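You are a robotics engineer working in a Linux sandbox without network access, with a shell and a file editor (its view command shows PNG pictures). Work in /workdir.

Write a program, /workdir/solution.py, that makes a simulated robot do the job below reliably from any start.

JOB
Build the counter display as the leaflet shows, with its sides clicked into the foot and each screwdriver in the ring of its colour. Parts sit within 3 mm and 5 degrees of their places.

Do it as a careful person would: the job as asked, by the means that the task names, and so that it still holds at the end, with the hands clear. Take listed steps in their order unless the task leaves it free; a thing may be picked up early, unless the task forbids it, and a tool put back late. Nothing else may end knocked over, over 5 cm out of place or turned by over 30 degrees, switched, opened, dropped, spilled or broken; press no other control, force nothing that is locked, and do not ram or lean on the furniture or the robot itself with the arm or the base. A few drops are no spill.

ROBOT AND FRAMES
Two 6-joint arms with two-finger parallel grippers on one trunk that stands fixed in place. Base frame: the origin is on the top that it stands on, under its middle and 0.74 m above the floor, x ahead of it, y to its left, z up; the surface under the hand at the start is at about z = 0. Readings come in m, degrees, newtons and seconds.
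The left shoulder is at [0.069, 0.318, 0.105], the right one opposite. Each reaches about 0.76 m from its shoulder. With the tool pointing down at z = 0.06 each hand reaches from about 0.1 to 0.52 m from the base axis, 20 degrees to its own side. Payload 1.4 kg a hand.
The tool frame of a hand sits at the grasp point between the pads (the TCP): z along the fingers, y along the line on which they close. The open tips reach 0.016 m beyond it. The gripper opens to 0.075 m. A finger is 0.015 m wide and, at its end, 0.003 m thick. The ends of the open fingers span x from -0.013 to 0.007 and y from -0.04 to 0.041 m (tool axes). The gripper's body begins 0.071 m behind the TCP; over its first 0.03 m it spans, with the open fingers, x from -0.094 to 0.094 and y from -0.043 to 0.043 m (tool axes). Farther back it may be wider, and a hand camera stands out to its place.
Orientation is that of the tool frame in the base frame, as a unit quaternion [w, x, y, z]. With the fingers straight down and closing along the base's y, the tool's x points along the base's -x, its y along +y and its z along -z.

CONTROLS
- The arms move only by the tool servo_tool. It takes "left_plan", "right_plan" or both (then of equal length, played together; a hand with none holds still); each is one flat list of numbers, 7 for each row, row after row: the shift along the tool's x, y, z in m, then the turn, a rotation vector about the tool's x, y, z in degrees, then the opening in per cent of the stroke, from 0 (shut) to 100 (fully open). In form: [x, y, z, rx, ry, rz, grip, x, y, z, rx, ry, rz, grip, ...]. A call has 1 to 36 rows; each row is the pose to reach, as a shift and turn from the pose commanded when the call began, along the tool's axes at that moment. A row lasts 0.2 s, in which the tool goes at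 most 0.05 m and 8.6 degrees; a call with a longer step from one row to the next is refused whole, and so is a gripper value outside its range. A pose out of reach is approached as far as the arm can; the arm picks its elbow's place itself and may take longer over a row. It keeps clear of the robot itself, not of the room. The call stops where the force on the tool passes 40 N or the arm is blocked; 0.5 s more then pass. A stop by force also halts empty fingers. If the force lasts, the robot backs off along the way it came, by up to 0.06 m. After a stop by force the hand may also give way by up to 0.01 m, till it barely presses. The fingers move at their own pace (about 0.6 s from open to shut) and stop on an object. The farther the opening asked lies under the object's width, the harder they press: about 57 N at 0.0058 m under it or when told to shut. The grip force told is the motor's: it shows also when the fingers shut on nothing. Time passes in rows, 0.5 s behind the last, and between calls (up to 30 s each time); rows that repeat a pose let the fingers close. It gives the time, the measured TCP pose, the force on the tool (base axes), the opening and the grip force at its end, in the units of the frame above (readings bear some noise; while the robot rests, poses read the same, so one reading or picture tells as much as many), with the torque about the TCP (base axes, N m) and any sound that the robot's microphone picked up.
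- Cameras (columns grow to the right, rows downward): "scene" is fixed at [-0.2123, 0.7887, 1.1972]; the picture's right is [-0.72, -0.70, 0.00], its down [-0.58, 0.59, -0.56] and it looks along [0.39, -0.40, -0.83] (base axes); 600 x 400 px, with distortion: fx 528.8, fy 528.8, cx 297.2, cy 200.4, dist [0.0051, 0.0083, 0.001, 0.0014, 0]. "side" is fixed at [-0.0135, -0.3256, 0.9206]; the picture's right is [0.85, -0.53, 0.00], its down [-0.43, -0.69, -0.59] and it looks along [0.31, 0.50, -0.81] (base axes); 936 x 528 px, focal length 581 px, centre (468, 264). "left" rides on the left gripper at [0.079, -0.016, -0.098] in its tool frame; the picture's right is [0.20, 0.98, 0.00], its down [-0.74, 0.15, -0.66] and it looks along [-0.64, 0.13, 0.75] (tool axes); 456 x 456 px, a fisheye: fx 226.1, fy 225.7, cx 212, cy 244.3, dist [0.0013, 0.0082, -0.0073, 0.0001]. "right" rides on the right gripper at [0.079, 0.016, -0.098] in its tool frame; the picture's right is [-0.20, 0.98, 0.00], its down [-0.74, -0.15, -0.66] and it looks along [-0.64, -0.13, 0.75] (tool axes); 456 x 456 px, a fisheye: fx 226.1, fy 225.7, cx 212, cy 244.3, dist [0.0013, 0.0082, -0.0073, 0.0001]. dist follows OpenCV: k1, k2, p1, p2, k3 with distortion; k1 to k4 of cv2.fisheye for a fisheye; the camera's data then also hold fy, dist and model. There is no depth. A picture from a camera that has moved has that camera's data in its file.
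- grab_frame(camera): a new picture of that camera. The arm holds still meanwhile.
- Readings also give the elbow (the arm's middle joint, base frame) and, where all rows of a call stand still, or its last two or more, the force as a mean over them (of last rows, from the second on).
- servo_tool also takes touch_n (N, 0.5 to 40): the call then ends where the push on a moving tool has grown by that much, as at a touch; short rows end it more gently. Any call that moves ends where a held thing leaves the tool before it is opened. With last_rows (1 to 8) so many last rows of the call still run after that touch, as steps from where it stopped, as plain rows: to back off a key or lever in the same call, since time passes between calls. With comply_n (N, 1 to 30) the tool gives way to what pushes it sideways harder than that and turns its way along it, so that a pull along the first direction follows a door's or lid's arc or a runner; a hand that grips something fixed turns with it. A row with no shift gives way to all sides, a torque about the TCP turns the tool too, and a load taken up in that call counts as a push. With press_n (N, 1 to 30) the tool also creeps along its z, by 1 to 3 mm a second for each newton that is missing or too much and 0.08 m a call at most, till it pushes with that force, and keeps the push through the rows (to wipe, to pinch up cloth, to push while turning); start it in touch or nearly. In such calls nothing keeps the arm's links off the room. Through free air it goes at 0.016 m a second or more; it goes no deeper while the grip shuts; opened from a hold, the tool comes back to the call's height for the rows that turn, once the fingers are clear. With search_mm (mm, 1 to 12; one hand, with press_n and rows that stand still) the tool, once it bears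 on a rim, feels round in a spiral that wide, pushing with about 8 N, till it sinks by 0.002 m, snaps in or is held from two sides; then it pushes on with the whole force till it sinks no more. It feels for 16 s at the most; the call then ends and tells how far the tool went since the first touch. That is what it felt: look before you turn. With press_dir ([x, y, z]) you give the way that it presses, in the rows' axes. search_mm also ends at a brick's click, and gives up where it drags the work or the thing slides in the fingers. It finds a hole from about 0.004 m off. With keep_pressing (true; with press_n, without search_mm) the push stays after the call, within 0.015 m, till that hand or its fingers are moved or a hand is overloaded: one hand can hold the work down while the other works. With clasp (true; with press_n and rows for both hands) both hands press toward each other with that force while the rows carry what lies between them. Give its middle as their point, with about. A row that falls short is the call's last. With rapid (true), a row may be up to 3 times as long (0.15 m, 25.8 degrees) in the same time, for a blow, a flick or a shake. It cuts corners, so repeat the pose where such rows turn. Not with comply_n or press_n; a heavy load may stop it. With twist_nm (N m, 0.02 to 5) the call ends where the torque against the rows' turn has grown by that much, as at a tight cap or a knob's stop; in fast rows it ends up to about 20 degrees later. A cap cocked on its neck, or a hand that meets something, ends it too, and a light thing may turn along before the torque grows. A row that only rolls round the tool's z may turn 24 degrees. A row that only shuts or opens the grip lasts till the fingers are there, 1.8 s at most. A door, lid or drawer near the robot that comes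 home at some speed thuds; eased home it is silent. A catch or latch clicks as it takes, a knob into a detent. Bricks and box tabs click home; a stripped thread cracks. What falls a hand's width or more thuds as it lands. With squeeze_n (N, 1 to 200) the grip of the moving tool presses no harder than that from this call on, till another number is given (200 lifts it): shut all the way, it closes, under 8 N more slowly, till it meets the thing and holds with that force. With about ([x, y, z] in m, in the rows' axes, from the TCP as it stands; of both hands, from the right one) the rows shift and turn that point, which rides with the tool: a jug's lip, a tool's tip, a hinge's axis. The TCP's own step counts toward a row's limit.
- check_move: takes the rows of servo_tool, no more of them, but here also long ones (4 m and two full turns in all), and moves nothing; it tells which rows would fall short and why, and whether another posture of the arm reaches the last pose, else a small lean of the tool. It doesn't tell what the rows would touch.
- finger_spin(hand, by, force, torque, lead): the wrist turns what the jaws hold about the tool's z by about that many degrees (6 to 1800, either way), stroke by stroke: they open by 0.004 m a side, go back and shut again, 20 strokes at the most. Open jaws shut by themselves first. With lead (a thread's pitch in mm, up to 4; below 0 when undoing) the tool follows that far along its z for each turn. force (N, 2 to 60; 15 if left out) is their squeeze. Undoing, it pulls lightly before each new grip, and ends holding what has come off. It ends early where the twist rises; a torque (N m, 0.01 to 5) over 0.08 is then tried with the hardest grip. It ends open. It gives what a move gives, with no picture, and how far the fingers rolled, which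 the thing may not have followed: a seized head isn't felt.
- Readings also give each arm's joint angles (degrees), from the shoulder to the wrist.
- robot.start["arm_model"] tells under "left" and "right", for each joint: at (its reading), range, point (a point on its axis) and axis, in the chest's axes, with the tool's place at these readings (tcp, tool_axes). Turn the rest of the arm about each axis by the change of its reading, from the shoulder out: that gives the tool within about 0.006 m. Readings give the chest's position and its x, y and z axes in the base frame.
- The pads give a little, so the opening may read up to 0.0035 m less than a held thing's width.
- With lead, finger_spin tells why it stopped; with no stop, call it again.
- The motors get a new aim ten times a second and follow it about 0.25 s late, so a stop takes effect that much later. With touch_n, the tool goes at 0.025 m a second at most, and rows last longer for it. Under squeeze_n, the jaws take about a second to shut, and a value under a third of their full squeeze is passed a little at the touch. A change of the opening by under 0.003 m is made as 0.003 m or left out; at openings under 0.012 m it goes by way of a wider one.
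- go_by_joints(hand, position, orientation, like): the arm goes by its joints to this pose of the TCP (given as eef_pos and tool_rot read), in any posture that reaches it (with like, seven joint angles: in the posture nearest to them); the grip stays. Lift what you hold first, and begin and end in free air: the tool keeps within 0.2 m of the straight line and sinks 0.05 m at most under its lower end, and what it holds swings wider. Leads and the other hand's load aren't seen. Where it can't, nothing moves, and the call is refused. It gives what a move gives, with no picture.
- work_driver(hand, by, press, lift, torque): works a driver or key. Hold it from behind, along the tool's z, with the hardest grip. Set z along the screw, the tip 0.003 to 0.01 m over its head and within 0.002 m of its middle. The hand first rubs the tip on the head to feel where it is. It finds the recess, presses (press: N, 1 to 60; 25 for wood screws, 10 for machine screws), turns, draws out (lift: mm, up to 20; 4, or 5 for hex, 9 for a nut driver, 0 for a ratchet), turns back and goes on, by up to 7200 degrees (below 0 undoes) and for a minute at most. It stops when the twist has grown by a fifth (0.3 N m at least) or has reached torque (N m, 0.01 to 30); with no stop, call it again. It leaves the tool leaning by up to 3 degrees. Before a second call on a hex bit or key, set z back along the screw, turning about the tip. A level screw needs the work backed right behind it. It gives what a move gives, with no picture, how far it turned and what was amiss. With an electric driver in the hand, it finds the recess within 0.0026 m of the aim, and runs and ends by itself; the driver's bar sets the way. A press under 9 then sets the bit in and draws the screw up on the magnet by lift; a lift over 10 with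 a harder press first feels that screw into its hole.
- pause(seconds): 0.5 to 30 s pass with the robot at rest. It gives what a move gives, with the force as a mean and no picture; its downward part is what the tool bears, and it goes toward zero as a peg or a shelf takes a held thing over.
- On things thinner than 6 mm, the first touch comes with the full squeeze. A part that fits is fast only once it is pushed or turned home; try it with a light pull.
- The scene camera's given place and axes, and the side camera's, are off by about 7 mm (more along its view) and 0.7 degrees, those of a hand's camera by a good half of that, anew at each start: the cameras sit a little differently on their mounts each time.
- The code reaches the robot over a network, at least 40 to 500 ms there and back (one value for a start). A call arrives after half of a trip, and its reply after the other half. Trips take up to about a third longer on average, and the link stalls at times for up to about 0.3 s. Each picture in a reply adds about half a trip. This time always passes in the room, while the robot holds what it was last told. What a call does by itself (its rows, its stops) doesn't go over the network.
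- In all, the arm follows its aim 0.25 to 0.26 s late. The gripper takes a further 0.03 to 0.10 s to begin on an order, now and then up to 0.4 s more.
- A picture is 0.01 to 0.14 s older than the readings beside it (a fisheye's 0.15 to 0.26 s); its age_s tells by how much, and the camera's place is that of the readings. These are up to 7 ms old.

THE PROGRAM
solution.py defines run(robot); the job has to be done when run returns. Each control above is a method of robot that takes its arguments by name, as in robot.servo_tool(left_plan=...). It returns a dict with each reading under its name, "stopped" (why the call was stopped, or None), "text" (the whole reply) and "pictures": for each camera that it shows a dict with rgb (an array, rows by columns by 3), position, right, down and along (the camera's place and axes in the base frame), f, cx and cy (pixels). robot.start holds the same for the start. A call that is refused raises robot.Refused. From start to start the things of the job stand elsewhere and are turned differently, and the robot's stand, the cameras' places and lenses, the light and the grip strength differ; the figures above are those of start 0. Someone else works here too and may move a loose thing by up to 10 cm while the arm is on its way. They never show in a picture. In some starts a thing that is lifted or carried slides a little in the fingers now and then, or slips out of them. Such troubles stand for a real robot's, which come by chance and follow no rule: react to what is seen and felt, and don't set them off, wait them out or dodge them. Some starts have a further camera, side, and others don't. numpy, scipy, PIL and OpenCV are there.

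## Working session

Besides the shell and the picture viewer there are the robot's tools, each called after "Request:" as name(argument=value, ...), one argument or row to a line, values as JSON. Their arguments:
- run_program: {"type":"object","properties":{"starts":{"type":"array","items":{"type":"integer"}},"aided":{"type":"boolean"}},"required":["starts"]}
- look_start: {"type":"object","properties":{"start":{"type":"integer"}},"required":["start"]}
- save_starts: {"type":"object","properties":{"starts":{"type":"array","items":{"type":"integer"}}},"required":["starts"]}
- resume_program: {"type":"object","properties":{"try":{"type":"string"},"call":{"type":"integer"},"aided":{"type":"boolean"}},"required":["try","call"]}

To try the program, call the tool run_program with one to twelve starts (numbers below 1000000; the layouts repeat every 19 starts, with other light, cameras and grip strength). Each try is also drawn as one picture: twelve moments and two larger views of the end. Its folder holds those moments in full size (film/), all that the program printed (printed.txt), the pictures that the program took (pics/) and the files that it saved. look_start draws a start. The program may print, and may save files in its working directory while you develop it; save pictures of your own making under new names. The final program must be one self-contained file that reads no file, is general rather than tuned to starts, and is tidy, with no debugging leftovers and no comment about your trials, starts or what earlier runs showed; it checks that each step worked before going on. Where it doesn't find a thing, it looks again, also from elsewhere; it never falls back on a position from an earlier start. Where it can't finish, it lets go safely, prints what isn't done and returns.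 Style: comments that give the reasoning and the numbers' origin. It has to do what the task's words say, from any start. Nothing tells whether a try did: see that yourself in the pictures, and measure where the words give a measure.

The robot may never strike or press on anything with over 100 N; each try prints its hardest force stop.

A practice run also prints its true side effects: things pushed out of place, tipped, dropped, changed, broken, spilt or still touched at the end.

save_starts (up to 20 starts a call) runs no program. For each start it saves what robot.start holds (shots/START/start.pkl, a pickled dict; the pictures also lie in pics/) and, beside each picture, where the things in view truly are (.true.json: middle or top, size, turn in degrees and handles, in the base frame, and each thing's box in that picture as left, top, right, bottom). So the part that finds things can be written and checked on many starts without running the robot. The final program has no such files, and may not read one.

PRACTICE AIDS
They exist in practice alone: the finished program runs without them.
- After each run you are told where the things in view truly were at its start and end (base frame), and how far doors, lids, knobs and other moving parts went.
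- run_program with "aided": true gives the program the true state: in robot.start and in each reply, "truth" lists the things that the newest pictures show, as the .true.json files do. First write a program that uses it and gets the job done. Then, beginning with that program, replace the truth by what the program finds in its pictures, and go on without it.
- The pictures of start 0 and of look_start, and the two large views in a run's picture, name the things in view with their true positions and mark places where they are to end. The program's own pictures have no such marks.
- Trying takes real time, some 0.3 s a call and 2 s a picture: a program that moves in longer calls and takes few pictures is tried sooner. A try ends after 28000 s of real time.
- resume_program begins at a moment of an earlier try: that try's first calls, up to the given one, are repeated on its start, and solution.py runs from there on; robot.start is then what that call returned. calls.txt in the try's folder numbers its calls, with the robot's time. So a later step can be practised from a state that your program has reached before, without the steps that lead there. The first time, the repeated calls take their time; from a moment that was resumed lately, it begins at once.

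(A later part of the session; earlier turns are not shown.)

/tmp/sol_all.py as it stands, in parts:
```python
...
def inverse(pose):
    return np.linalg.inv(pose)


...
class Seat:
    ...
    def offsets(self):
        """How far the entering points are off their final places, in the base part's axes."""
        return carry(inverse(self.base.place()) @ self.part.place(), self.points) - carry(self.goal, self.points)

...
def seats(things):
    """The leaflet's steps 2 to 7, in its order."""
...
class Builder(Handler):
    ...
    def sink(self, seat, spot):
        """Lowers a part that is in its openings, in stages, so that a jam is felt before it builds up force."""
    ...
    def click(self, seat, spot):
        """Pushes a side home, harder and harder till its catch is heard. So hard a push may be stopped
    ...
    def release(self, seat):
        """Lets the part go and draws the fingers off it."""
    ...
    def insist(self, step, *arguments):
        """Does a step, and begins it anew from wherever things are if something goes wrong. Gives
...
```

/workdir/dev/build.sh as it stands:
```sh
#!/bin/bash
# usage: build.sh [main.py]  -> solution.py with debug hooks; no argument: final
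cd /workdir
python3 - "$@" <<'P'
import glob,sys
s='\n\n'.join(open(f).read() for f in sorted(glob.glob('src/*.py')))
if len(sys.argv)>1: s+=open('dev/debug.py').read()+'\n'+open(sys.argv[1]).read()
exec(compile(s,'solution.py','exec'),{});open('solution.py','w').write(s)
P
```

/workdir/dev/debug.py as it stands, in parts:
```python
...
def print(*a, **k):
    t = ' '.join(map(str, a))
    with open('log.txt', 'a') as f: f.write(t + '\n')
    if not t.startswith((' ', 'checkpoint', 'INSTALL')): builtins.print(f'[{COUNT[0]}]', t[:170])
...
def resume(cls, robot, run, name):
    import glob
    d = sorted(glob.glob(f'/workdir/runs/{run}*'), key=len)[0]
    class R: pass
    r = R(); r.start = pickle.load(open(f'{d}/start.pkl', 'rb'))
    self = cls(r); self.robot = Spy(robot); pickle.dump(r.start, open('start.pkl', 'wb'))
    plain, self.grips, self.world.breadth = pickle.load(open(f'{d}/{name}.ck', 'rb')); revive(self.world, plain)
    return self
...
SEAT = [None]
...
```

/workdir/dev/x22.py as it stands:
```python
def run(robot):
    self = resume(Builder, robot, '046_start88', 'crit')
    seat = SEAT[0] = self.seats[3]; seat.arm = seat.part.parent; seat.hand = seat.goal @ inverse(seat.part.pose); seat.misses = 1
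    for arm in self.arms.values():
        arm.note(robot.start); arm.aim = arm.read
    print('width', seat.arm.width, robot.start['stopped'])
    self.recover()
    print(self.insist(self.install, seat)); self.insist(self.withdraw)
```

```bash
cd /workdir; cut -c1-170 runs/048_start90/log.txt; dev/build.sh dev/x22.py
```

```text
     bear (1.2,) [-0.2  1.4  2. ] rot [ 0.4 -0.5  0.2] F [ 1.3 -0.8  1.5]
     bear (5,) [-0.6  1.8  1.6] rot [ 0.3 -0.3  0.1] F [-1.6  0.8  5.7]
     bear (10,) [-1.9  3.4 -0.6] rot [ 0.6 -0.1 -0. ] F [ 1.2  0.6 12.2]
   call 4 None snap F [3.4, -0.3, 14.9] w 0.0084
     bear (15,) [-2.8  5.4 -4.7] rot [1.3 0.4 0.1] F [ 3.4 -0.3 14.9]
     bear (0,) [0.7 1.2 0.8] rot [ 0.2 -0.5  0. ] F [-0.3 -0.2 -0.3]
checkpoint first_in call 6 time 185.5
INSTALL first side t 189.3 call 8
  look 1 left c9 t189 [-0.3 -0.2  0.7  0.2 -0.  -0.1] leaflet:0.24/46 foot:0.69/95 first:0.95/141 three:0.80/146 yellow:0.87/72 blue:0.90/46 red:0.79/70
  look 2 right c10 t189 [ 0.2 -0.  -0.  -0.   0.   0. ] leaflet:0.00/25 foot:0.76/63 first:0.91/131 three:1.00/67 two:0.93/125 yellow:0.68/19 blue:0.77/10 red:0.75/16 ora
     confirm [0.4 0.8 0.4] rot [ 0.3 -0.1  0.6]
 DONE first side [ 0. -0.  0.] rot [-0. -0. -0.]
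checkpoint first call 10 time 189.3
True
```

Request:
resume_program(
  try="046_start88",
  call=224,
)

```text
start 88: the program ran to its end; ended at 496 s after 9 calls; force stops 0; side effects: none; picture: runs/049_start88/film.png
truly, at the start (base frame, m): display foot middle [0.336, 0.272, 0.013], turned -82.0 degrees; display sign middle [0.243, -0.081, 0.06], turned 0.0 degrees; green stubby screwdriver middle [0.13, 0.425, 0.013], turned -23.0 degrees; orange stubby screwdriver middle [0.193, 0.544, 0.013], turned 19.0 degrees; two-hole rail middle [0.202, 0.238, 0.007], turned -89.0 degrees; red screwdriver middle [0.376, 0.531, 0.013], turned 89.0 degrees; blue screwdriver middle [0.393, 0.589, 0.013], turned 85.0 degrees; yellow screwdriver middle [0.405, 0.468, 0.013], turned 95.0 degrees; three-hole rail middle [0.471, 0.24, 0.007], turned -89.0 degrees; stepped display side middle [0.203, 0.059, 0.101], turned -90.0 degrees; stepped display side middle [0.203, -0.011, 0.101], turned -90.0 degrees; clear model cover middle [0.425, -0.27, 0.012], turned -90.0 degrees; toothed ratchet wheel middle [0.275, -0.26, 0.025], turned -90.0 degrees; wide bronze bush middle [0.27, -0.35, 0.005], turned -90.0 degrees; yellow selector cam middle [0.265, -0.173, 0.029], turned -20.0 degrees; display leaflet middle [0.616, 0.215, 0.133], turned -89.0 degrees
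truly, at the end (base frame, m): display foot middle [0.336, 0.272, 0.013], turned -82.0 degrees; display sign middle [0.243, -0.082, 0.06], turned 0.0 degrees; green stubby screwdriver middle [0.13, 0.425, 0.013], turned -23.0 degrees; orange stubby screwdriver middle [0.193, 0.544, 0.013], turned 19.0 degrees; two-hole rail middle [0.298, 0.267, 0.081], turned -82.0 degrees; red screwdriver middle [0.376, 0.531, 0.013], turned 89.0 degrees; blue screwdriver middle [0.393, 0.589, 0.013], turned 85.0 degrees; yellow screwdriver middle [0.405, 0.468, 0.013], turned 95.0 degrees; three-hole rail middle [0.348, 0.274, 0.129], turned -83.0 degrees; stepped display side middle [0.321, 0.381, 0.102], turned -82.0 degrees; stepped display side middle [0.35, 0.163, 0.102], turned -82.0 degrees; ratchet model base middle [0.325, -0.52, 0.037], turned -90.0 degrees; wide bronze bush middle [0.27, -0.35, 0.005], turned -90.0 degrees; toothed ratchet wheel middle [0.275, -0.26, 0.025], turned -90.0 degrees; green model pawl middle [0.317, -0.723, 0.011], turned -82.0 degrees; clear model cover middle [0.425, -0.27, 0.012], turned -90.0 degrees
[0] width 0.0 stopped in row 8 (left hand): the held thing left the tool; the commanded pose is now the measured one
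[2] True
```

```bash
cd /workdir; cat > dev/x21.py <<'E'
class Deaf(str):
    n = 0
    def __add__(s, o): return s
    def __contains__(s, k):
        Deaf.n += 1
        return Deaf.n > 10
def run(robot):
    self = resume(Builder, robot, '046_start90', 'crit')
    seat = SEAT[0] = self.seats[0]; seat.arm = seat.part.parent; seat.hand = seat.goal @ inverse(seat.part.pose)
    spot = seat.offsets().mean(0)[:2]
    self.sink(seat, spot); self.sounds = Deaf(); self.click(seat, spot); self.sounds = ''; self.release(seat)
    print(self.insist(self.install, seat)); self.insist(self.withdraw)
E
dev/build.sh dev/x21.py
```

```text
(no output)
```

Request:
resume_program(
  try="046_start90",
  call=59,
)

```text
start 90: the program ran to its end; ended at 225 s after 17 calls; force stops 0; side effects: none; picture: runs/050_start90/film.png
truly, at the start (base frame, m): display foot middle [0.351, 0.12, 0.013], turned -92.0 degrees; display sign middle [0.309, -0.253, 0.06], turned 3.0 degrees; green stubby screwdriver middle [0.208, 0.296, 0.013], turned -17.0 degrees; orange stubby screwdriver middle [0.132, 0.444, 0.013], turned 3.0 degrees; two-hole rail middle [0.208, 0.092, 0.007], turned -76.0 degrees; red screwdriver middle [0.382, 0.372, 0.013], turned 93.0 degrees; blue screwdriver middle [0.375, 0.449, 0.013], turned 100.0 degrees; yellow screwdriver middle [0.382, 0.321, 0.013], turned 91.0 degrees; three-hole rail middle [0.465, 0.115, 0.007], turned -90.0 degrees; stepped display side middle [0.261, -0.116, 0.101], turned -87.0 degrees; stepped display side middle [0.265, -0.186, 0.101], turned -87.0 degrees; yellow selector cam middle [0.265, -0.323, 0.029], turned -20.0 degrees; clear model cover middle [0.425, -0.42, 0.012], turned -90.0 degrees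; slotted panel rest middle [0.305, -0.183, 0.013], turned -87.0 degrees; toothed ratchet wheel middle [0.275, -0.41, 0.025], turned -90.0 degrees; display leaflet middle [0.603, 0.138, 0.133], turned -89.0 degrees
truly, at the end (base frame, m): display foot middle [0.347, 0.123, 0.013], turned -90.0 degrees; display sign middle [0.309, -0.253, 0.06], turned 3.0 degrees; green stubby screwdriver middle [0.208, 0.296, 0.013], turned -17.0 degrees; orange stubby screwdriver middle [0.132, 0.444, 0.013], turned 3.0 degrees; two-hole rail middle [0.208, 0.092, 0.007], turned -76.0 degrees; red screwdriver middle [0.382, 0.372, 0.013], turned 93.0 degrees; blue screwdriver middle [0.375, 0.449, 0.013], turned 100.0 degrees; yellow screwdriver middle [0.382, 0.321, 0.013], turned 91.0 degrees; three-hole rail middle [0.465, 0.115, 0.007], turned -90.0 degrees; stepped display side middle [0.347, 0.233, 0.102], turned -90.0 degrees; stepped display side middle [0.265, -0.186, 0.101], turned -87.0 degrees; wide bronze bush middle [0.27, -0.5, 0.005], turned -90.0 degrees; toothed ratchet wheel middle [0.275, -0.41, 0.025], turned -90.0 degrees; yellow selector cam middle [0.265, -0.323, 0.029], turned -20.0 degrees; clear model cover middle [0.425, -0.42, 0.012], turned -90.0 degrees; yellow bit holder carton middle [0.245, 0.66, 0.008], turned 5.0 degrees
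truly, parts that move: brown mailer right inner wall turns from 90 (shut) to 0 (open) degrees: -0 at the start, -0 to -0 on the way, -0 at the end; brown mailer right wall top turns from 90 (shut) to 0 (open) degrees: -0 at the start, -0 to -0 on the way, -0 at the end
[2] True
```

```bash
cd /workdir; cut -c1-190 runs/050_start90/log.txt
```

```text
     bear (1.2,) [-0.3  1.4  1.9] rot [ 0.4 -0.5  0.2] F [ 1.  -1.1  2.6]
     bear (5,) [-0.9  2.5  1.5] rot [ 0.4 -0.3  0.1] F [-0.4 -0.3  6.5]
     bear (10,) [-1.8  3.4 -0.3] rot [ 0.6  0.  -0. ] F [-0.7 -0.2 12.6]
     bear (15,) [-3.6  6.7 -4. ] rot [1.2 0.3 0.4] F [ 2.6 -0.1 15.5]
   call 5 stopped in row 11 (left hand): the arm was blocked; the commanded pose is now the measured one snap F [-5.9, -0.2, 2.7] w 0.0084
   call 6 stopped in row 26 (left hand): the arm was blocked; the commanded pose is now the measured one None F [-1.7, -1.0, 1.1] w 0.0084
   call 8 stopped in row 14 (left hand): the arm was blocked; the commanded pose is now the measured one None F [-7.2, -0.2, 4.7] w 0.0084
     bear (0,) [-9.6  4.9  1.4] rot [0.4 1.4 0.9] F [-8.6 -1.2  5.9]
checkpoint first_in call 9 time 199.8
INSTALL first side t 205.2 call 12
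  look 1 left c13 t205 [ 0.1 -0.8  0.5  0.  -0.1 -0.2] foot:0.25/113 leaflet:0.26/43 first:0.93/130 three:0.82/145 yellow:0.88/64 blue:0.84/61 red:0.84/66
  look 2 right c14 t205 [ 0.5 -0.1  0.1 -0.  -0.   0.1] foot:0.33/64 leaflet:0.00/25 first:0.96/127 three:1.00/67 two:0.92/126 yellow:0.70/23 blue:0.88/13 red:0.82/19 orange:0.59/12 green:0.
     confirm [-5.9  3.5  0.4] rot [ 0.2 -0.1  2. ]
 DONE first side [ 0.  0. -0.] rot [-0. -0.  0.]
checkpoint first call 14 time 205.2
True
```

```bash
cd /workdir; dev/build.sh dev/x0.py
```

```text
(no output)
```

Request:
run_program(
  starts=[100,101,102,103,104,105,106,107,108,109,110,111],
)

```text
start 100: the program ran to its end; ended at 1013 s after 426 calls; force stops 0; side effects: none; picture: runs/051_start100/film.png
truly, at the start (base frame, m): display foot middle [0.338, 0.181, 0.013], turned -93.0 degrees; display sign middle [0.354, -0.192, 0.06], turned -5.0 degrees; green stubby screwdriver middle [0.208, 0.299, 0.013], turned 0.0 degrees; orange stubby screwdriver middle [0.15, 0.445, 0.013], turned 16.0 degrees; two-hole rail middle [0.098, 0.157, 0.007], turned 171.0 degrees; red screwdriver middle [0.384, 0.421, 0.013], turned 94.0 degrees; blue screwdriver middle [0.464, 0.501, 0.013], turned 97.0 degrees; yellow screwdriver middle [0.394, 0.354, 0.013], turned 90.0 degrees; three-hole rail middle [0.458, 0.153, 0.007], turned -95.0 degrees; stepped display side middle [0.327, -0.048, 0.101], turned -95.0 degrees; stepped display side middle [0.32, -0.118, 0.101], turned -95.0 degrees; clear model cover middle [0.425, -0.37, 0.012], turned -90.0 degrees; yellow selector cam middle [0.265, -0.273, 0.029], turned -20.0 degrees; toothed ratchet wheel middle [0.275, -0.36, 0.025], turned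 -90.0 degrees; slotted panel rest middle [0.36, -0.122, 0.013], turned -95.0 degrees; wide bronze bush middle [0.27, -0.45, 0.005], turned -90.0 degrees
truly, at the end (base frame, m): display foot middle [0.49, 0.024, 0.013], turned -90.0 degrees; display sign middle [0.31, -0.221, 0.06], turned 149.0 degrees; green stubby screwdriver middle [0.208, 0.299, 0.013], turned 0.0 degrees; orange stubby screwdriver middle [0.15, 0.445, 0.013], turned 16.0 degrees; two-hole rail middle [0.452, 0.025, 0.081], turned -90.0 degrees; red screwdriver middle [0.384, 0.421, 0.013], turned 94.0 degrees; blue screwdriver middle [0.464, 0.501, 0.013], turned 97.0 degrees; yellow screwdriver middle [0.394, 0.354, 0.013], turned 90.0 degrees; three-hole rail middle [0.501, 0.025, 0.129], turned -90.0 degrees; stepped display side middle [0.49, 0.134, 0.102], turned -90.0 degrees; stepped display side middle [0.489, -0.086, 0.102], turned -90.0 degrees; wide bronze bush middle [0.27, -0.45, 0.005], turned -90.0 degrees; toothed ratchet wheel middle [0.275, -0.36, 0.025], turned -90.0 degrees; ratchet model base middle [0.325, -0.62, 0.037], turned -90.0 degrees; clear model cover middle [0.408, -0.412, 0.012], turned -90.0 degrees; yellow selector cam middle [0.265, -0.273, 0.029], turned -20.0 degrees
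truly, parts that move: brown mailer right inner wall turns from 90 (shut) to 0 (open) degrees: -0 at the start, -0 to -0 on the way, -0 at the end
[80] install: the sign sits 3.3 mm off its place
[83] install: the right arm was held up 29 mm from its aim
[83] install: the right arm was held up 35 mm from its aim
[83] install: the right arm was held up 35 mm from its aim
[83] install: the right arm was held up 35 mm from its aim
[83] install: the right arm was held up 35 mm from its aim
[83] install: the right arm was held up 36 mm from its aim
[83] install: the right arm was held up 37 mm from its aim
[83] put_down: the right arm was stopped: stopped in row 24 (right hand): the arm was blocked; the commanded pose is now the measured one
[83] put_down: the right arm was stopped: stopped in row 8 (right hand): the arm was blocked; the commanded pose is now the measured one
[83] put_down: the right arm was stopped: stopped in row 10 (right hand): the arm was blocked; the commanded pose is now the measured one
[83] put_down: the right arm was stopped: stopped in row 14 (right hand): the arm was blocked; the commanded pose is now the measured one
[83] put_down: the right arm was held up 39 mm from its aim
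[83] put_down: the right arm was held up 51 mm from its aim
[83] put_down: the right arm was held up 39 mm from its aim
[119] Not done: sign, yellow driver, blue driver, red driver, orange driver, green driver

start 101: the program ran to its end; ended at 1401 s after 559 calls; force stops 0; side effects: none; picture: runs/051_start101/film.png
truly, at the start (base frame, m): display foot middle [0.359, 0.34, 0.013], turned -89.0 degrees; display sign middle [0.338, 0.008, 0.06], turned -12.0 degrees; green stubby screwdriver middle [0.127, 0.471, 0.013], turned -30.0 degrees; orange stubby screwdriver middle [0.134, 0.679, 0.013], turned 31.0 degrees; two-hole rail middle [0.232, 0.379, 0.007], turned 91.0 degrees; red screwdriver middle [0.413, 0.619, 0.013], turned 84.0 degrees; blue screwdriver middle [0.417, 0.708, 0.013], turned 101.0 degrees; yellow screwdriver middle [0.38, 0.532, 0.013], turned 84.0 degrees; three-hole rail middle [0.468, 0.344, 0.007], turned -90.0 degrees; stepped display side middle [0.329, 0.153, 0.101], turned -102.0 degrees; stepped display side middle [0.314, 0.085, 0.101], turned -102.0 degrees; clear model cover middle [0.425, -0.17, 0.012], turned -90.0 degrees; wide bronze bush middle [0.27, -0.25, 0.005], turned -90.0 degrees; ratchet model base middle [0.325, -0.42, 0.037], turned -90.0 degrees; toothed ratchet wheel middle [0.275, -0.16, 0.025], turned -90.0 degrees; display leaflet middle [0.624, 0.365, 0.133], turned -90.0 degrees
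truly, at the end (base frame, m): display foot middle [0.359, 0.34, 0.013], turned -89.0 degrees; display sign middle [0.409, 0.34, 0.216], turned -89.0 degrees; green stubby screwdriver middle [0.319, 0.377, 0.098], turned -96.0 degrees; orange stubby screwdriver middle [0.322, 0.302, 0.098], turned -122.0 degrees; two-hole rail middle [0.32, 0.34, 0.081], turned -89.0 degrees; red screwdriver middle [0.37, 0.412, 0.136], turned -116.0 degrees; blue screwdriver middle [0.371, 0.34, 0.136], turned -132.0 degrees; yellow screwdriver middle [0.37, 0.268, 0.136], turned -65.0 degrees; three-hole rail middle [0.371, 0.34, 0.129], turned -90.0 degrees; stepped display side middle [0.358, 0.45, 0.102], turned -89.0 degrees; stepped display side middle [0.36, 0.231, 0.102], turned -89.0 degrees; ratchet model base middle [0.325, -0.42, 0.037], turned -90.0 degrees; green model pawl middle [0.317, -0.623, 0.011], turned -82.0 degrees; wide bronze bush middle [0.27, -0.25, 0.005], turned -90.0 degrees; red model pawl middle [0.323, -0.733, 0.011], turned -98.0 degrees; toothed ratchet wheel middle [0.275, -0.16, 0.025], turned -90.0 degrees
truly, parts that move: brown mailer right inner wall turns from 90 (shut) to 0 (open) degrees: -0 at the start, -0 to -0 on the way, -0 at the end
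[89] install: the right arm was held up 14 mm from its aim
[188] The display is built.

start 102: the program ran to its end; ended at 1148 s after 458 calls; force stops 0; side effects: none; picture: runs/051_start102/film.png
truly, at the start (base frame, m): display foot middle [0.313, -0.057, 0.013], turned -85.0 degrees; display sign middle [0.329, -0.392, 0.06], turned 3.0 degrees; green stubby screwdriver middle [0.199, 0.163, 0.013], turned -29.0 degrees; orange stubby screwdriver middle [0.208, 0.284, 0.013], turned -14.0 degrees; two-hole rail middle [0.12, -0.043, 0.007], turned -93.0 degrees; red screwdriver middle [0.371, 0.212, 0.013], turned 92.0 degrees; blue screwdriver middle [0.486, 0.292, 0.013], turned 98.0 degrees; yellow screwdriver middle [0.371, 0.161, 0.013], turned 89.0 degrees; three-hole rail middle [0.457, -0.016, 0.007], turned -85.0 degrees; stepped display side middle [0.283, -0.255, 0.101], turned -87.0 degrees; stepped display side middle [0.286, -0.324, 0.101], turned -87.0 degrees; slotted panel rest middle [0.326, -0.322, 0.013], turned -87.0 degrees; yellow selector cam middle [0.265, -0.473, 0.029], turned -20.0 degrees; green grease tin middle [0.395, 0.52, 0.008], turned -90.0 degrees; yellow bit holder carton middle [0.245, 0.51, 0.008], turned 5.0 degrees; clear model cover middle [0.425, -0.57, 0.012], turned -90.0 degrees
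truly, at the end (base frame, m): display foot middle [0.313, -0.057, 0.013], turned -85.0 degrees; display sign middle [0.363, -0.053, 0.216], turned 95.0 degrees; green stubby screwdriver middle [0.271, -0.023, 0.098], turned -115.0 degrees; orange stubby screwdriver middle [0.278, -0.098, 0.098], turned -126.0 degrees; two-hole rail middle [0.275, -0.06, 0.081], turned -85.0 degrees; red screwdriver middle [0.32, 0.014, 0.136], turned -95.0 degrees; blue screwdriver middle [0.326, -0.058, 0.136], turned -86.0 degrees; yellow screwdriver middle [0.33, -0.129, 0.136], turned -78.0 degrees; three-hole rail middle [0.325, -0.057, 0.129], turned -86.0 degrees; stepped display side middle [0.304, 0.052, 0.102], turned -86.0 degrees; stepped display side middle [0.322, -0.167, 0.102], turned -85.0 degrees; yellow selector cam middle [0.265, -0.473, 0.029], turned -20.0 degrees; toothed ratchet wheel middle [0.275, -0.56, 0.025], turned -90.0 degrees; yellow bit holder carton middle [0.245, 0.51, 0.008], turned 5.0 degrees; brown mailer right inner wall middle [0.25, 0.629, 0.002], turned to -0.0 degrees (shut 90.0, open 0.0); slotted panel rest middle [0.326, -0.322, 0.013], turned -87.0 degrees
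truly, parts that move: brown mailer right inner wall turns from 90 (shut) to 0 (open) degrees: -0 at the start, -0 to -0 on the way, -0 at the end; brown mailer right wall top turns from 90 (shut) to 0 (open) degrees: -0 at the start, -0 to -0 on the way, -0 at the end; brown mailer right front ear turns from 90 (shut) to 0 (open) degrees: -0 at the start, -0 to -0 on the way, -0 at the end; brown mailer right outer wall turns from 90 (shut) to 0 (open) degrees: -0 at the start, -0 to -0 on the way, -0 at the end
[91] install: the right arm was held up 17 mm from its aim
[157] The display is built.

start 103: the program ran to its end; ended at 811 s after 348 calls; force stops 0; side effects: none; picture: runs/051_start103/film.png
truly, at the start (base frame, m): display foot middle [0.324, 0.364, 0.013], turned -83.0 degrees; display sign middle [0.317, 0.031, 0.06], turned 9.0 degrees; green stubby screwdriver middle [0.227, 0.57, 0.013], turned -10.0 degrees; orange stubby screwdriver middle [0.234, 0.697, 0.013], turned 5.0 degrees; two-hole rail middle [0.092, 0.485, 0.007], turned -66.0 degrees; red screwdriver middle [0.387, 0.621, 0.013], turned 98.0 degrees; blue screwdriver middle [0.373, 0.704, 0.013], turned 93.0 degrees; yellow screwdriver middle [0.386, 0.554, 0.013], turned 95.0 degrees; three-hole rail middle [0.46, 0.356, 0.007], turned -84.0 degrees; stepped display side middle [0.256, 0.163, 0.101], turned -81.0 degrees; stepped display side middle [0.266, 0.094, 0.101], turned -81.0 degrees; clear model cover middle [0.425, -0.17, 0.012], turned -90.0 degrees; wide bronze bush middle [0.27, -0.25, 0.005], turned -90.0 degrees; ratchet model base middle [0.325, -0.42, 0.037], turned -90.0 degrees; display leaflet middle [0.611, 0.328, 0.133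], turned -92.0 degrees; toothed ratchet wheel middle [0.275, -0.16, 0.025], turned -90.0 degrees
truly, at the end (base frame, m): display foot middle [0.341, 0.373, 0.013], turned -87.0 degrees; display sign middle [0.317, 0.031, 0.06], turned 9.0 degrees; green stubby screwdriver middle [0.227, 0.57, 0.013], turned -10.0 degrees; orange stubby screwdriver middle [0.234, 0.697, 0.013], turned 5.0 degrees; two-hole rail middle [0.303, 0.371, 0.081], turned -87.0 degrees; red screwdriver middle [0.387, 0.621, 0.013], turned 98.0 degrees; blue screwdriver middle [0.373, 0.704, 0.013], turned 93.0 degrees; yellow screwdriver middle [0.386, 0.554, 0.013], turned 95.0 degrees; three-hole rail middle [0.353, 0.374, 0.129], turned -87.0 degrees; stepped display side middle [0.335, 0.483, 0.102], turned -87.0 degrees; stepped display side middle [0.346, 0.263, 0.102], turned -87.0 degrees; ratchet model base middle [0.325, -0.42, 0.037], turned -90.0 degrees; green model pawl middle [0.317, -0.623, 0.011], turned -82.0 degrees; wide bronze bush middle [0.27, -0.25, 0.005], turned -90.0 degrees; red model pawl middle [0.323, -0.733, 0.011], turned -98.0 degrees; toothed ratchet wheel middle [0.275, -0.16, 0.025], turned -90.0 degrees
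[76] install: the right arm was held up 21 mm from its aim
[76] install: the right arm was held up 13 mm from its aim
[76] install: the right arm was held up 13 mm from its aim
[76] install: the right arm was held up 13 mm from its aim
[76] install: the right arm was held up 13 mm from its aim
[76] install: the right arm was held up 13 mm from its aim
[76] install: the right arm was held up 12 mm from its aim
[76] install: the right arm was held up 16 mm from its aim
[106] Not done: sign, yellow driver, blue driver, red driver, orange driver, green driver

start 104: the program ran to its end; ended at 1189 s after 496 calls; force stops 0; side effects: none; picture: runs/051_start104/film.png
truly, at the start (base frame, m): display foot middle [0.309, -0.05, 0.013], turned -82.0 degrees; display sign middle [0.335, -0.399, 0.06], turned 3.0 degrees; green stubby screwdriver middle [0.236, 0.167, 0.013], turned -5.0 degrees; orange stubby screwdriver middle [0.157, 0.2, 0.013], turned 30.0 degrees; two-hole rail middle [0.131, -0.006, 0.007], turned -73.0 degrees; red screwdriver middle [0.396, 0.214, 0.013], turned 85.0 degrees; blue screwdriver middle [0.391, 0.29, 0.013], turned 98.0 degrees; yellow screwdriver middle [0.401, 0.143, 0.013], turned 90.0 degrees; three-hole rail middle [0.452, -0.04, 0.007], turned -89.0 degrees; stepped display side middle [0.288, -0.261, 0.101], turned -87.0 degrees; stepped display side middle [0.292, -0.331, 0.101], turned -87.0 degrees; slotted panel rest middle [0.332, -0.329, 0.013], turned -87.0 degrees; yellow selector cam middle [0.265, -0.473, 0.029], turned -20.0 degrees; green grease tin middle [0.395, 0.52, 0.008], turned -90.0 degrees; yellow bit holder carton middle [0.245, 0.51, 0.008], turned 5.0 degrees; clear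 model cover middle [0.425, -0.57, 0.012], turned -90.0 degrees
truly, at the end (base frame, m): display foot middle [0.309, -0.05, 0.013], turned -82.0 degrees; display sign middle [0.36, -0.043, 0.216], turned 98.0 degrees; green stubby screwdriver middle [0.265, -0.016, 0.098], turned -114.0 degrees; orange stubby screwdriver middle [0.277, -0.091, 0.098], turned -82.0 degrees; two-hole rail middle [0.271, -0.054, 0.081], turned -82.0 degrees; red screwdriver middle [0.311, 0.025, 0.136], turned -81.0 degrees; blue screwdriver middle [0.322, -0.048, 0.136], turned -80.0 degrees; yellow screwdriver middle [0.331, -0.119, 0.136], turned -90.0 degrees; three-hole rail middle [0.321, -0.048, 0.129], turned -82.0 degrees; stepped display side middle [0.295, 0.059, 0.102], turned -83.0 degrees; stepped display side middle [0.324, -0.159, 0.102], turned -82.0 degrees; yellow selector cam middle [0.265, -0.473, 0.029], turned -20.0 degrees; yellow bit holder carton middle [0.245, 0.51, 0.008], turned 5.0 degrees; toothed ratchet wheel middle [0.275, -0.56, 0.025], turned -90.0 degrees; brown mailer right inner wall middle [0.25, 0.629, 0.002], turned to -0.0 degrees (shut 90.0, open 0.0); brown mailer right wall top middle [0.25, 0.66, 0.002], turned to -0.0 degrees (shut 90.0, open 0.0)
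truly, parts that move: brown mailer right inner wall turns from 90 (shut) to 0 (open) degrees: -0 at the start, -0 to -0 on the way, -0 at the end; brown mailer right wall top turns from 90 (shut) to 0 (open) degrees: -0 at the start, -0 to -0 on the way, -0 at the end; brown mailer right front ear turns from 90 (shut) to 0 (open) degrees: -0 at the start, -0 to -0 on the way, -0 at the end; brown mailer right outer wall turns from 90 (shut) to 0 (open) degrees: -0 at the start, -0 to -0 on the way, -0 at the end
[139] install: the right arm was held up 28 mm from its aim
[139] install: the right arm was held up 29 mm from its aim
[170] The display is built.

start 105: the program ran to its end; ended at 994 s after 415 calls; force stops 0; side effects: none; picture: runs/051_start105/film.png
truly, at the start (base frame, m): display foot middle [0.295, 0.165, 0.013], turned -90.0 degrees; display sign middle [0.323, -0.206, 0.06], turned 0.0 degrees; green stubby screwdriver middle [0.178, 0.378, 0.013], turned -4.0 degrees; orange stubby screwdriver middle [0.181, 0.497, 0.013], turned -3.0 degrees; two-hole rail middle [0.159, 0.177, 0.007], turned -96.0 degrees; red screwdriver middle [0.321, 0.411, 0.013], turned 95.0 degrees; blue screwdriver middle [0.42, 0.497, 0.013], turned 80.0 degrees; yellow screwdriver middle [0.325, 0.355, 0.013], turned 91.0 degrees; three-hole rail middle [0.401, 0.129, 0.007], turned 88.0 degrees; stepped display side middle [0.283, -0.066, 0.101], turned -90.0 degrees; stepped display side middle [0.283, -0.136, 0.101], turned -90.0 degrees; yellow bit holder carton middle [0.195, 0.71, 0.008], turned 5.0 degrees; clear model cover middle [0.375, -0.37, 0.012], turned -90.0 degrees; green grease tin middle [0.345, 0.72, 0.008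], turned -90.0 degrees; slotted panel rest middle [0.323, -0.136, 0.013], turned -90.0 degrees; yellow selector cam middle [0.215, -0.273, 0.029], turned -20.0 degrees
truly, at the end (base frame, m): display foot middle [0.295, 0.165, 0.013], turned -90.0 degrees; display sign middle [0.346, 0.165, 0.216], turned 90.0 degrees; green stubby screwdriver middle [0.256, 0.204, 0.098], turned -80.0 degrees; orange stubby screwdriver middle [0.256, 0.128, 0.098], turned -162.0 degrees; two-hole rail middle [0.257, 0.165, 0.081], turned -90.0 degrees; red screwdriver middle [0.308, 0.237, 0.136], turned -139.0 degrees; blue screwdriver middle [0.307, 0.165, 0.136], turned -68.0 degrees; yellow screwdriver middle [0.307, 0.092, 0.136], turned -79.0 degrees; three-hole rail middle [0.307, 0.165, 0.129], turned -90.0 degrees; stepped display side middle [0.295, 0.275, 0.102], turned -90.0 degrees; stepped display side middle [0.295, 0.055, 0.102], turned -90.0 degrees; wide bronze bush middle [0.22, -0.45, 0.005], turned -90.0 degrees; toothed ratchet wheel middle [0.225, -0.36, 0.025], turned -90.0 degrees; ratchet model base middle [0.275, -0.62, 0.037], turned -90.0 degrees; yellow bit holder carton middle [0.195, 0.71, 0.008], turned 5.0 degrees; clear model cover middle [0.375, -0.37, 0.012], turned -90.0 degrees
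truly, parts that move: brown mailer right inner wall turns from 90 (shut) to 0 (open) degrees: -0 at the start, -0 to -0 on the way, -0 at the end
[148] The display is built.

start 106: the program ran to its end; ended at 1216 s after 475 calls; force stops 0; side effects: none; picture: runs/051_start106/film.png
truly, at the start (base frame, m): display foot middle [0.319, -0.048, 0.013], turned -72.0 degrees; display sign middle [0.361, -0.386, 0.06], turned -3.0 degrees; green stubby screwdriver middle [0.156, 0.169, 0.013], turned -15.0 degrees; orange stubby screwdriver middle [0.251, 0.27, 0.013], turned -29.0 degrees; two-hole rail middle [0.153, -0.036, 0.007], turned 102.0 degrees; red screwdriver middle [0.404, 0.225, 0.013], turned 94.0 degrees; blue screwdriver middle [0.459, 0.312, 0.013], turned 81.0 degrees; yellow screwdriver middle [0.37, 0.164, 0.013], turned 90.0 degrees; three-hole rail middle [0.47, -0.008, 0.007], turned -89.0 degrees; stepped display side middle [0.326, -0.238, 0.101], turned -93.0 degrees; stepped display side middle [0.323, -0.314, 0.101], turned -93.0 degrees; slotted panel rest middle [0.364, -0.316, 0.013], turned -93.0 degrees; yellow selector cam middle [0.265, -0.473, 0.029], turned -20.0 degrees; green grease tin middle [0.395, 0.52, 0.008], turned -90.0 degrees; yellow bit holder carton middle [0.245, 0.51, 0.008], turned 5.0 degrees; clear model cover middle [0.425, -0.57, 0.012], turned -90.0 degrees
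truly, at the end (base frame, m): display foot middle [0.319, -0.048, 0.013], turned -72.0 degrees; display sign middle [0.367, -0.032, 0.216], turned 108.0 degrees; green stubby screwdriver middle [0.27, -0.023, 0.098], turned -164.0 degrees; orange stubby screwdriver middle [0.294, -0.095, 0.098], turned -104.0 degrees; two-hole rail middle [0.282, -0.059, 0.081], turned -72.0 degrees; red screwdriver middle [0.308, 0.025, 0.136], turned -94.0 degrees; blue screwdriver middle [0.331, -0.045, 0.136], turned -83.0 degrees; yellow screwdriver middle [0.351, -0.112, 0.136], turned -102.0 degrees; three-hole rail middle [0.33, -0.044, 0.129], turned -72.0 degrees; stepped display side middle [0.285, 0.057, 0.102], turned -73.0 degrees; stepped display side middle [0.352, -0.152, 0.102], turned -73.0 degrees; yellow selector cam middle [0.265, -0.473, 0.029], turned -20.0 degrees; yellow bit holder carton middle [0.245, 0.51, 0.008], turned 5.0 degrees; toothed ratchet wheel middle [0.275, -0.56, 0.025], turned -90.0 degrees; brown mailer right inner wall middle [0.25, 0.629, 0.002], turned to -0.0 degrees (shut 90.0, open 0.0); brown mailer right wall top middle [0.25, 0.66, 0.002], turned to -0.0 degrees (shut 90.0, open 0.0)
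truly, parts that move: brown mailer right inner wall turns from 90 (shut) to 0 (open) degrees: -0 at the start, -0 to -0 on the way, -0 at the end; brown mailer right wall top turns from 90 (shut) to 0 (open) degrees: -0 at the start, -0 to -0 on the way, -0 at the end; brown mailer right front ear turns from 90 (shut) to 0 (open) degrees: -0 at the start, -0 to -0 on the way, -0 at the end; brown mailer right outer wall turns from 90 (shut) to 0 (open) degrees: -0 at the start, -0 to -0 on the way, -0 at the end
[161] The display is built.

start 107: the program ran to its end; ended at 1155 s after 480 calls; force stops 0; side effects: none; picture: runs/051_start107/film.png
truly, at the start (base frame, m): display foot middle [0.336, 0.272, 0.013], turned -82.0 degrees; display sign middle [0.243, -0.081, 0.06], turned 0.0 degrees; green stubby screwdriver middle [0.13, 0.425, 0.013], turned -23.0 degrees; orange stubby screwdriver middle [0.193, 0.544, 0.013], turned 19.0 degrees; two-hole rail middle [0.202, 0.238, 0.007], turned -89.0 degrees; red screwdriver middle [0.376, 0.531, 0.013], turned 89.0 degrees; blue screwdriver middle [0.393, 0.589, 0.013], turned 85.0 degrees; yellow screwdriver middle [0.405, 0.468, 0.013], turned 95.0 degrees; three-hole rail middle [0.471, 0.24, 0.007], turned -89.0 degrees; stepped display side middle [0.203, 0.059, 0.101], turned -90.0 degrees; stepped display side middle [0.203, -0.011, 0.101], turned -90.0 degrees; clear model cover middle [0.425, -0.27, 0.012], turned -90.0 degrees; toothed ratchet wheel middle [0.275, -0.26, 0.025], turned -90.0 degrees; wide bronze bush middle [0.27, -0.35, 0.005], turned -90.0 degrees; yellow selector cam middle [0.265, -0.173, 0.029], turned -20.0 degrees; display leaflet middle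 [0.616, 0.215, 0.133], turned -89.0 degrees
truly, at the end (base frame, m): display foot middle [0.336, 0.272, 0.013], turned -82.0 degrees; display sign middle [0.386, 0.279, 0.216], turned -82.0 degrees; green stubby screwdriver middle [0.293, 0.304, 0.098], turned -121.0 degrees; orange stubby screwdriver middle [0.304, 0.228, 0.098], turned -74.0 degrees; two-hole rail middle [0.298, 0.267, 0.081], turned -82.0 degrees; red screwdriver middle [0.338, 0.345, 0.136], turned -113.0 degrees; blue screwdriver middle [0.349, 0.274, 0.136], turned -53.0 degrees; yellow screwdriver middle [0.357, 0.203, 0.136], turned -61.0 degrees; three-hole rail middle [0.348, 0.274, 0.129], turned -82.0 degrees; stepped display side middle [0.321, 0.381, 0.102], turned -82.0 degrees; stepped display side middle [0.35, 0.163, 0.102], turned -82.0 degrees; ratchet model base middle [0.325, -0.52, 0.037], turned -90.0 degrees; wide bronze bush middle [0.27, -0.35, 0.005], turned -90.0 degrees; toothed ratchet wheel middle [0.275, -0.26, 0.025], turned -90.0 degrees; green model pawl middle [0.317, -0.723, 0.011], turned -82.0 degrees; clear model cover middle [0.425, -0.27, 0.012], turned -90.0 degrees
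truly, parts that move: brown mailer right inner wall turns from 90 (shut) to 0 (open) degrees: -0 at the start, -0 to -0 on the way, -0 at the end
[161] The display is built.

start 108: the program ran to its end; ended at 1324 s after 498 calls; force stops 0; side effects: none; picture: runs/051_start108/film.png
truly, at the start (base frame, m): display foot middle [0.326, 0.246, 0.013], turned -90.0 degrees; display sign middle [0.303, -0.102, 0.06], turned 3.0 degrees; green stubby screwdriver middle [0.181, 0.433, 0.013], turned 3.0 degrees; orange stubby screwdriver middle [0.167, 0.562, 0.013], turned -15.0 degrees; two-hole rail middle [0.176, 0.23, 0.007], turned -78.0 degrees; red screwdriver middle [0.366, 0.51, 0.013], turned 90.0 degrees; blue screwdriver middle [0.461, 0.584, 0.013], turned 104.0 degrees; yellow screwdriver middle [0.372, 0.438, 0.013], turned 94.0 degrees; three-hole rail middle [0.452, 0.267, 0.007], turned 91.0 degrees; stepped display side middle [0.254, 0.035, 0.101], turned -87.0 degrees; stepped display side middle [0.258, -0.035, 0.101], turned -87.0 degrees; clear model cover middle [0.425, -0.27, 0.012], turned -90.0 degrees; toothed ratchet wheel middle [0.275, -0.26, 0.025], turned -90.0 degrees; wide bronze bush middle [0.27, -0.35, 0.005], turned -90.0 degrees; yellow selector cam middle [0.265, -0.173, 0.029], turned -20.0 degrees; yellow bit holder carton middle [0.245, 0.81, 0.008], turned 5.0 degrees
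truly, at the end (base frame, m): display foot middle [0.326, 0.246, 0.013], turned -90.0 degrees; display sign middle [0.377, 0.246, 0.216], turned -90.0 degrees; green stubby screwdriver middle [0.287, 0.285, 0.098], turned -130.0 degrees; orange stubby screwdriver middle [0.289, 0.208, 0.098], turned -82.0 degrees; two-hole rail middle [0.288, 0.247, 0.081], turned -90.0 degrees; red screwdriver middle [0.338, 0.319, 0.136], turned -128.0 degrees; blue screwdriver middle [0.339, 0.247, 0.136], turned -126.0 degrees; yellow screwdriver middle [0.34, 0.174, 0.136], turned -78.0 degrees; three-hole rail middle [0.338, 0.246, 0.129], turned -90.0 degrees; stepped display side middle [0.326, 0.356, 0.102], turned -90.0 degrees; stepped display side middle [0.327, 0.136, 0.102], turned -90.0 degrees; ratchet model base middle [0.325, -0.52, 0.037], turned -90.0 degrees; toothed ratchet wheel middle [0.275, -0.26, 0.025], turned -90.0 degrees; green model pawl middle [0.317, -0.723, 0.011], turned -82.0 degrees; clear model cover middle [0.425, -0.27, 0.012], turned -90.0 degrees; yellow bit holder carton middle [0.245, 0.81, 0.008], turned 5.0 degrees
truly, parts that move: brown mailer right inner wall turns from 90 (shut) to 0 (open) degrees: -0 at the start, -0 to -0 on the way, -0 at the end; brown mailer right wall top turns from 90 (shut) to 0 (open) degrees: -0 at the start, -0 to -0 on the way, -0 at the end
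[176] The display is built.

start 109: the program ran to its end; ended at 1483 s after 646 calls; force stops 0; side effects: none; picture: runs/051_start109/film.png
truly, at the start (base frame, m): display foot middle [0.351, 0.12, 0.013], turned -92.0 degrees; display sign middle [0.309, -0.253, 0.06], turned 3.0 degrees; green stubby screwdriver middle [0.208, 0.296, 0.013], turned -17.0 degrees; orange stubby screwdriver middle [0.132, 0.444, 0.013], turned 3.0 degrees; two-hole rail middle [0.208, 0.092, 0.007], turned -76.0 degrees; red screwdriver middle [0.382, 0.372, 0.013], turned 93.0 degrees; blue screwdriver middle [0.375, 0.449, 0.013], turned 100.0 degrees; yellow screwdriver middle [0.382, 0.321, 0.013], turned 91.0 degrees; three-hole rail middle [0.465, 0.115, 0.007], turned -90.0 degrees; stepped display side middle [0.261, -0.116, 0.101], turned -87.0 degrees; stepped display side middle [0.265, -0.186, 0.101], turned -87.0 degrees; yellow selector cam middle [0.265, -0.323, 0.029], turned -20.0 degrees; clear model cover middle [0.425, -0.42, 0.012], turned -90.0 degrees; slotted panel rest middle [0.305, -0.183, 0.013], turned -87.0 degrees; toothed ratchet wheel middle [0.275, -0.41, 0.025], turned -90.0 degrees; display leaflet middle [0.603, 0.138, 0.133], turned -89.0 degrees
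truly, at the end (base frame, m): display foot middle [0.351, 0.12, 0.013], turned -92.0 degrees; display sign middle [0.401, 0.119, 0.216], turned 88.0 degrees; green stubby screwdriver middle [0.314, 0.158, 0.098], turned -103.0 degrees; orange stubby screwdriver middle [0.311, 0.084, 0.098], turned -103.0 degrees; two-hole rail middle [0.313, 0.121, 0.081], turned -92.0 degrees; red screwdriver middle [0.366, 0.191, 0.136], turned -160.0 degrees; blue screwdriver middle [0.364, 0.12, 0.136], turned -62.0 degrees; yellow screwdriver middle [0.362, 0.047, 0.136], turned -143.0 degrees; three-hole rail middle [0.363, 0.119, 0.129], turned -92.0 degrees; stepped display side middle [0.354, 0.23, 0.102], turned -92.0 degrees; stepped display side middle [0.348, 0.01, 0.102], turned -91.0 degrees; wide bronze bush middle [0.27, -0.5, 0.005], turned -90.0 degrees; toothed ratchet wheel middle [0.275, -0.41, 0.025], turned -90.0 degrees; yellow selector cam middle [0.265, -0.323, 0.029], turned -20.0 degrees; clear model cover middle [0.425, -0.42, 0.012], turned -90.0 degrees; yellow bit holder carton middle [0.245, 0.66, 0.008], turned 5.0 degrees
truly, parts that move: brown mailer right inner wall turns from 90 (shut) to 0 (open) degrees: -0 at the start, -0 to -0 on the way, -0 at the end; brown mailer right wall top turns from 90 (shut) to 0 (open) degrees: -0 at the start, -0 to -0 on the way, -0 at the end
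[104] install: the sign sits 3.2 mm off its place
[123] install: the sign sits 3.7 mm off its place
[228] The display is built.

start 110: the program ran to its end; ended at 1238 s after 556 calls; force stops 0; side effects: none; picture: runs/051_start110/film.png
truly, at the start (base frame, m): display foot middle [0.331, 0.259, 0.013], turned -95.0 degrees; display sign middle [0.325, -0.119, 0.06], turned -1.0 degrees; green stubby screwdriver middle [0.153, 0.468, 0.013], turned -18.0 degrees; orange stubby screwdriver middle [0.23, 0.577, 0.013], turned -8.0 degrees; two-hole rail middle [0.196, 0.218, 0.007], turned -81.0 degrees; red screwdriver middle [0.384, 0.523, 0.013], turned 94.0 degrees; blue screwdriver middle [0.415, 0.61, 0.013], turned 85.0 degrees; yellow screwdriver middle [0.385, 0.454, 0.013], turned 88.0 degrees; three-hole rail middle [0.458, 0.198, 0.007], turned -89.0 degrees; stepped display side middle [0.287, 0.021, 0.101], turned -91.0 degrees; stepped display side middle [0.286, -0.049, 0.101], turned -91.0 degrees; clear model cover middle [0.425, -0.27, 0.012], turned -90.0 degrees; toothed ratchet wheel middle [0.275, -0.26, 0.025], turned -90.0 degrees; wide bronze bush middle [0.27, -0.35, 0.005], turned -90.0 degrees; yellow selector cam middle [0.265, -0.173, 0.029], turned -20.0 degrees; yellow bit holder carton middle [0.245, 0.81, 0.008], turned 5.0 degrees
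truly, at the end (base frame, m): display foot middle [0.331, 0.259, 0.013], turned -95.0 degrees; display sign middle [0.381, 0.254, 0.216], turned -95.0 degrees; green stubby screwdriver middle [0.298, 0.301, 0.098], turned -127.0 degrees; orange stubby screwdriver middle [0.289, 0.224, 0.098], turned -64.0 degrees; two-hole rail middle [0.293, 0.262, 0.081], turned -96.0 degrees; red screwdriver middle [0.351, 0.33, 0.136], turned -115.0 degrees; blue screwdriver middle [0.345, 0.259, 0.136], turned -145.0 degrees; yellow screwdriver middle [0.336, 0.185, 0.136], turned -64.0 degrees; three-hole rail middle [0.344, 0.258, 0.129], turned -95.0 degrees; stepped display side middle [0.342, 0.368, 0.102], turned -96.0 degrees; stepped display side middle [0.321, 0.149, 0.102], turned -95.0 degrees; ratchet model base middle [0.325, -0.52, 0.037], turned -90.0 degrees; wide bronze bush middle [0.27, -0.35, 0.005], turned -90.0 degrees; toothed ratchet wheel middle [0.275, -0.26, 0.025], turned -90.0 degrees; green model pawl middle [0.317, -0.723, 0.011], turned -82.0 degrees; clear model cover middle [0.425, -0.27, 0.012], turned -90.0 degrees
truly, parts that move: brown mailer right inner wall turns from 90 (shut) to 0 (open) degrees: -0 at the start, -0 to -0 on the way, -0 at the end
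[96] install: the sign sits 4.0 mm off its place
[190] The display is built.

start 111: the program ran to its end; ended at 1164 s after 497 calls; force stops 0; side effects: none; picture: runs/051_start111/film.png
truly, at the start (base frame, m): display foot middle [0.35, 0.343, 0.013], turned -94.0 degrees; display sign middle [0.367, 0.009, 0.06], turned 12.0 degrees; green stubby screwdriver middle [0.194, 0.553, 0.013], turned -10.0 degrees; orange stubby screwdriver middle [0.148, 0.678, 0.013], turned -13.0 degrees; two-hole rail middle [0.202, 0.347, 0.007], turned -75.0 degrees; red screwdriver middle [0.381, 0.617, 0.013], turned 88.0 degrees; blue screwdriver middle [0.383, 0.672, 0.013], turned 92.0 degrees; yellow screwdriver middle [0.369, 0.539, 0.013], turned 95.0 degrees; three-hole rail middle [0.478, 0.36, 0.007], turned -94.0 degrees; stepped display side middle [0.298, 0.137, 0.101], turned -78.0 degrees; stepped display side middle [0.313, 0.069, 0.101], turned -78.0 degrees; clear model cover middle [0.425, -0.17, 0.012], turned -90.0 degrees; wide bronze bush middle [0.27, -0.25, 0.005], turned -90.0 degrees; ratchet model base middle [0.325, -0.42, 0.037], turned -90.0 degrees; toothed ratchet wheel middle [0.275, -0.16, 0.025], turned -90.0 degrees; display leaflet middle [0.624, 0.365, 0.133], turned -90.0 degrees
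truly, at the end (base frame, m): display foot middle [0.35, 0.343, 0.013], turned -94.0 degrees; display sign middle [0.4, 0.34, 0.216], turned -94.0 degrees; green stubby screwdriver middle [0.315, 0.384, 0.098], turned -94.0 degrees; orange stubby screwdriver middle [0.31, 0.308, 0.098], turned -124.0 degrees; two-hole rail middle [0.312, 0.346, 0.081], turned -94.0 degrees; red screwdriver middle [0.367, 0.414, 0.136], turned -125.0 degrees; blue screwdriver middle [0.361, 0.342, 0.136], turned -132.0 degrees; yellow screwdriver middle [0.358, 0.269, 0.136], turned -140.0 degrees; three-hole rail middle [0.362, 0.342, 0.129], turned -94.0 degrees; stepped display side middle [0.357, 0.453, 0.102], turned -94.0 degrees; stepped display side middle [0.343, 0.233, 0.102], turned -94.0 degrees; ratchet model base middle [0.325, -0.42, 0.037], turned -90.0 degrees; green model pawl middle [0.317, -0.623, 0.011], turned -82.0 degrees; wide bronze bush middle [0.27, -0.25, 0.005], turned -90.0 degrees; red model pawl middle [0.323, -0.733, 0.011], turned -98.0 degrees; toothed ratchet wheel middle [0.275, -0.16, 0.025], turned -90.0 degrees
truly, parts that move: brown mailer right inner wall turns from 90 (shut) to 0 (open) degrees: -0 at the start, -0 to -0 on the way, -0 at the end
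[175] The display is built.
```

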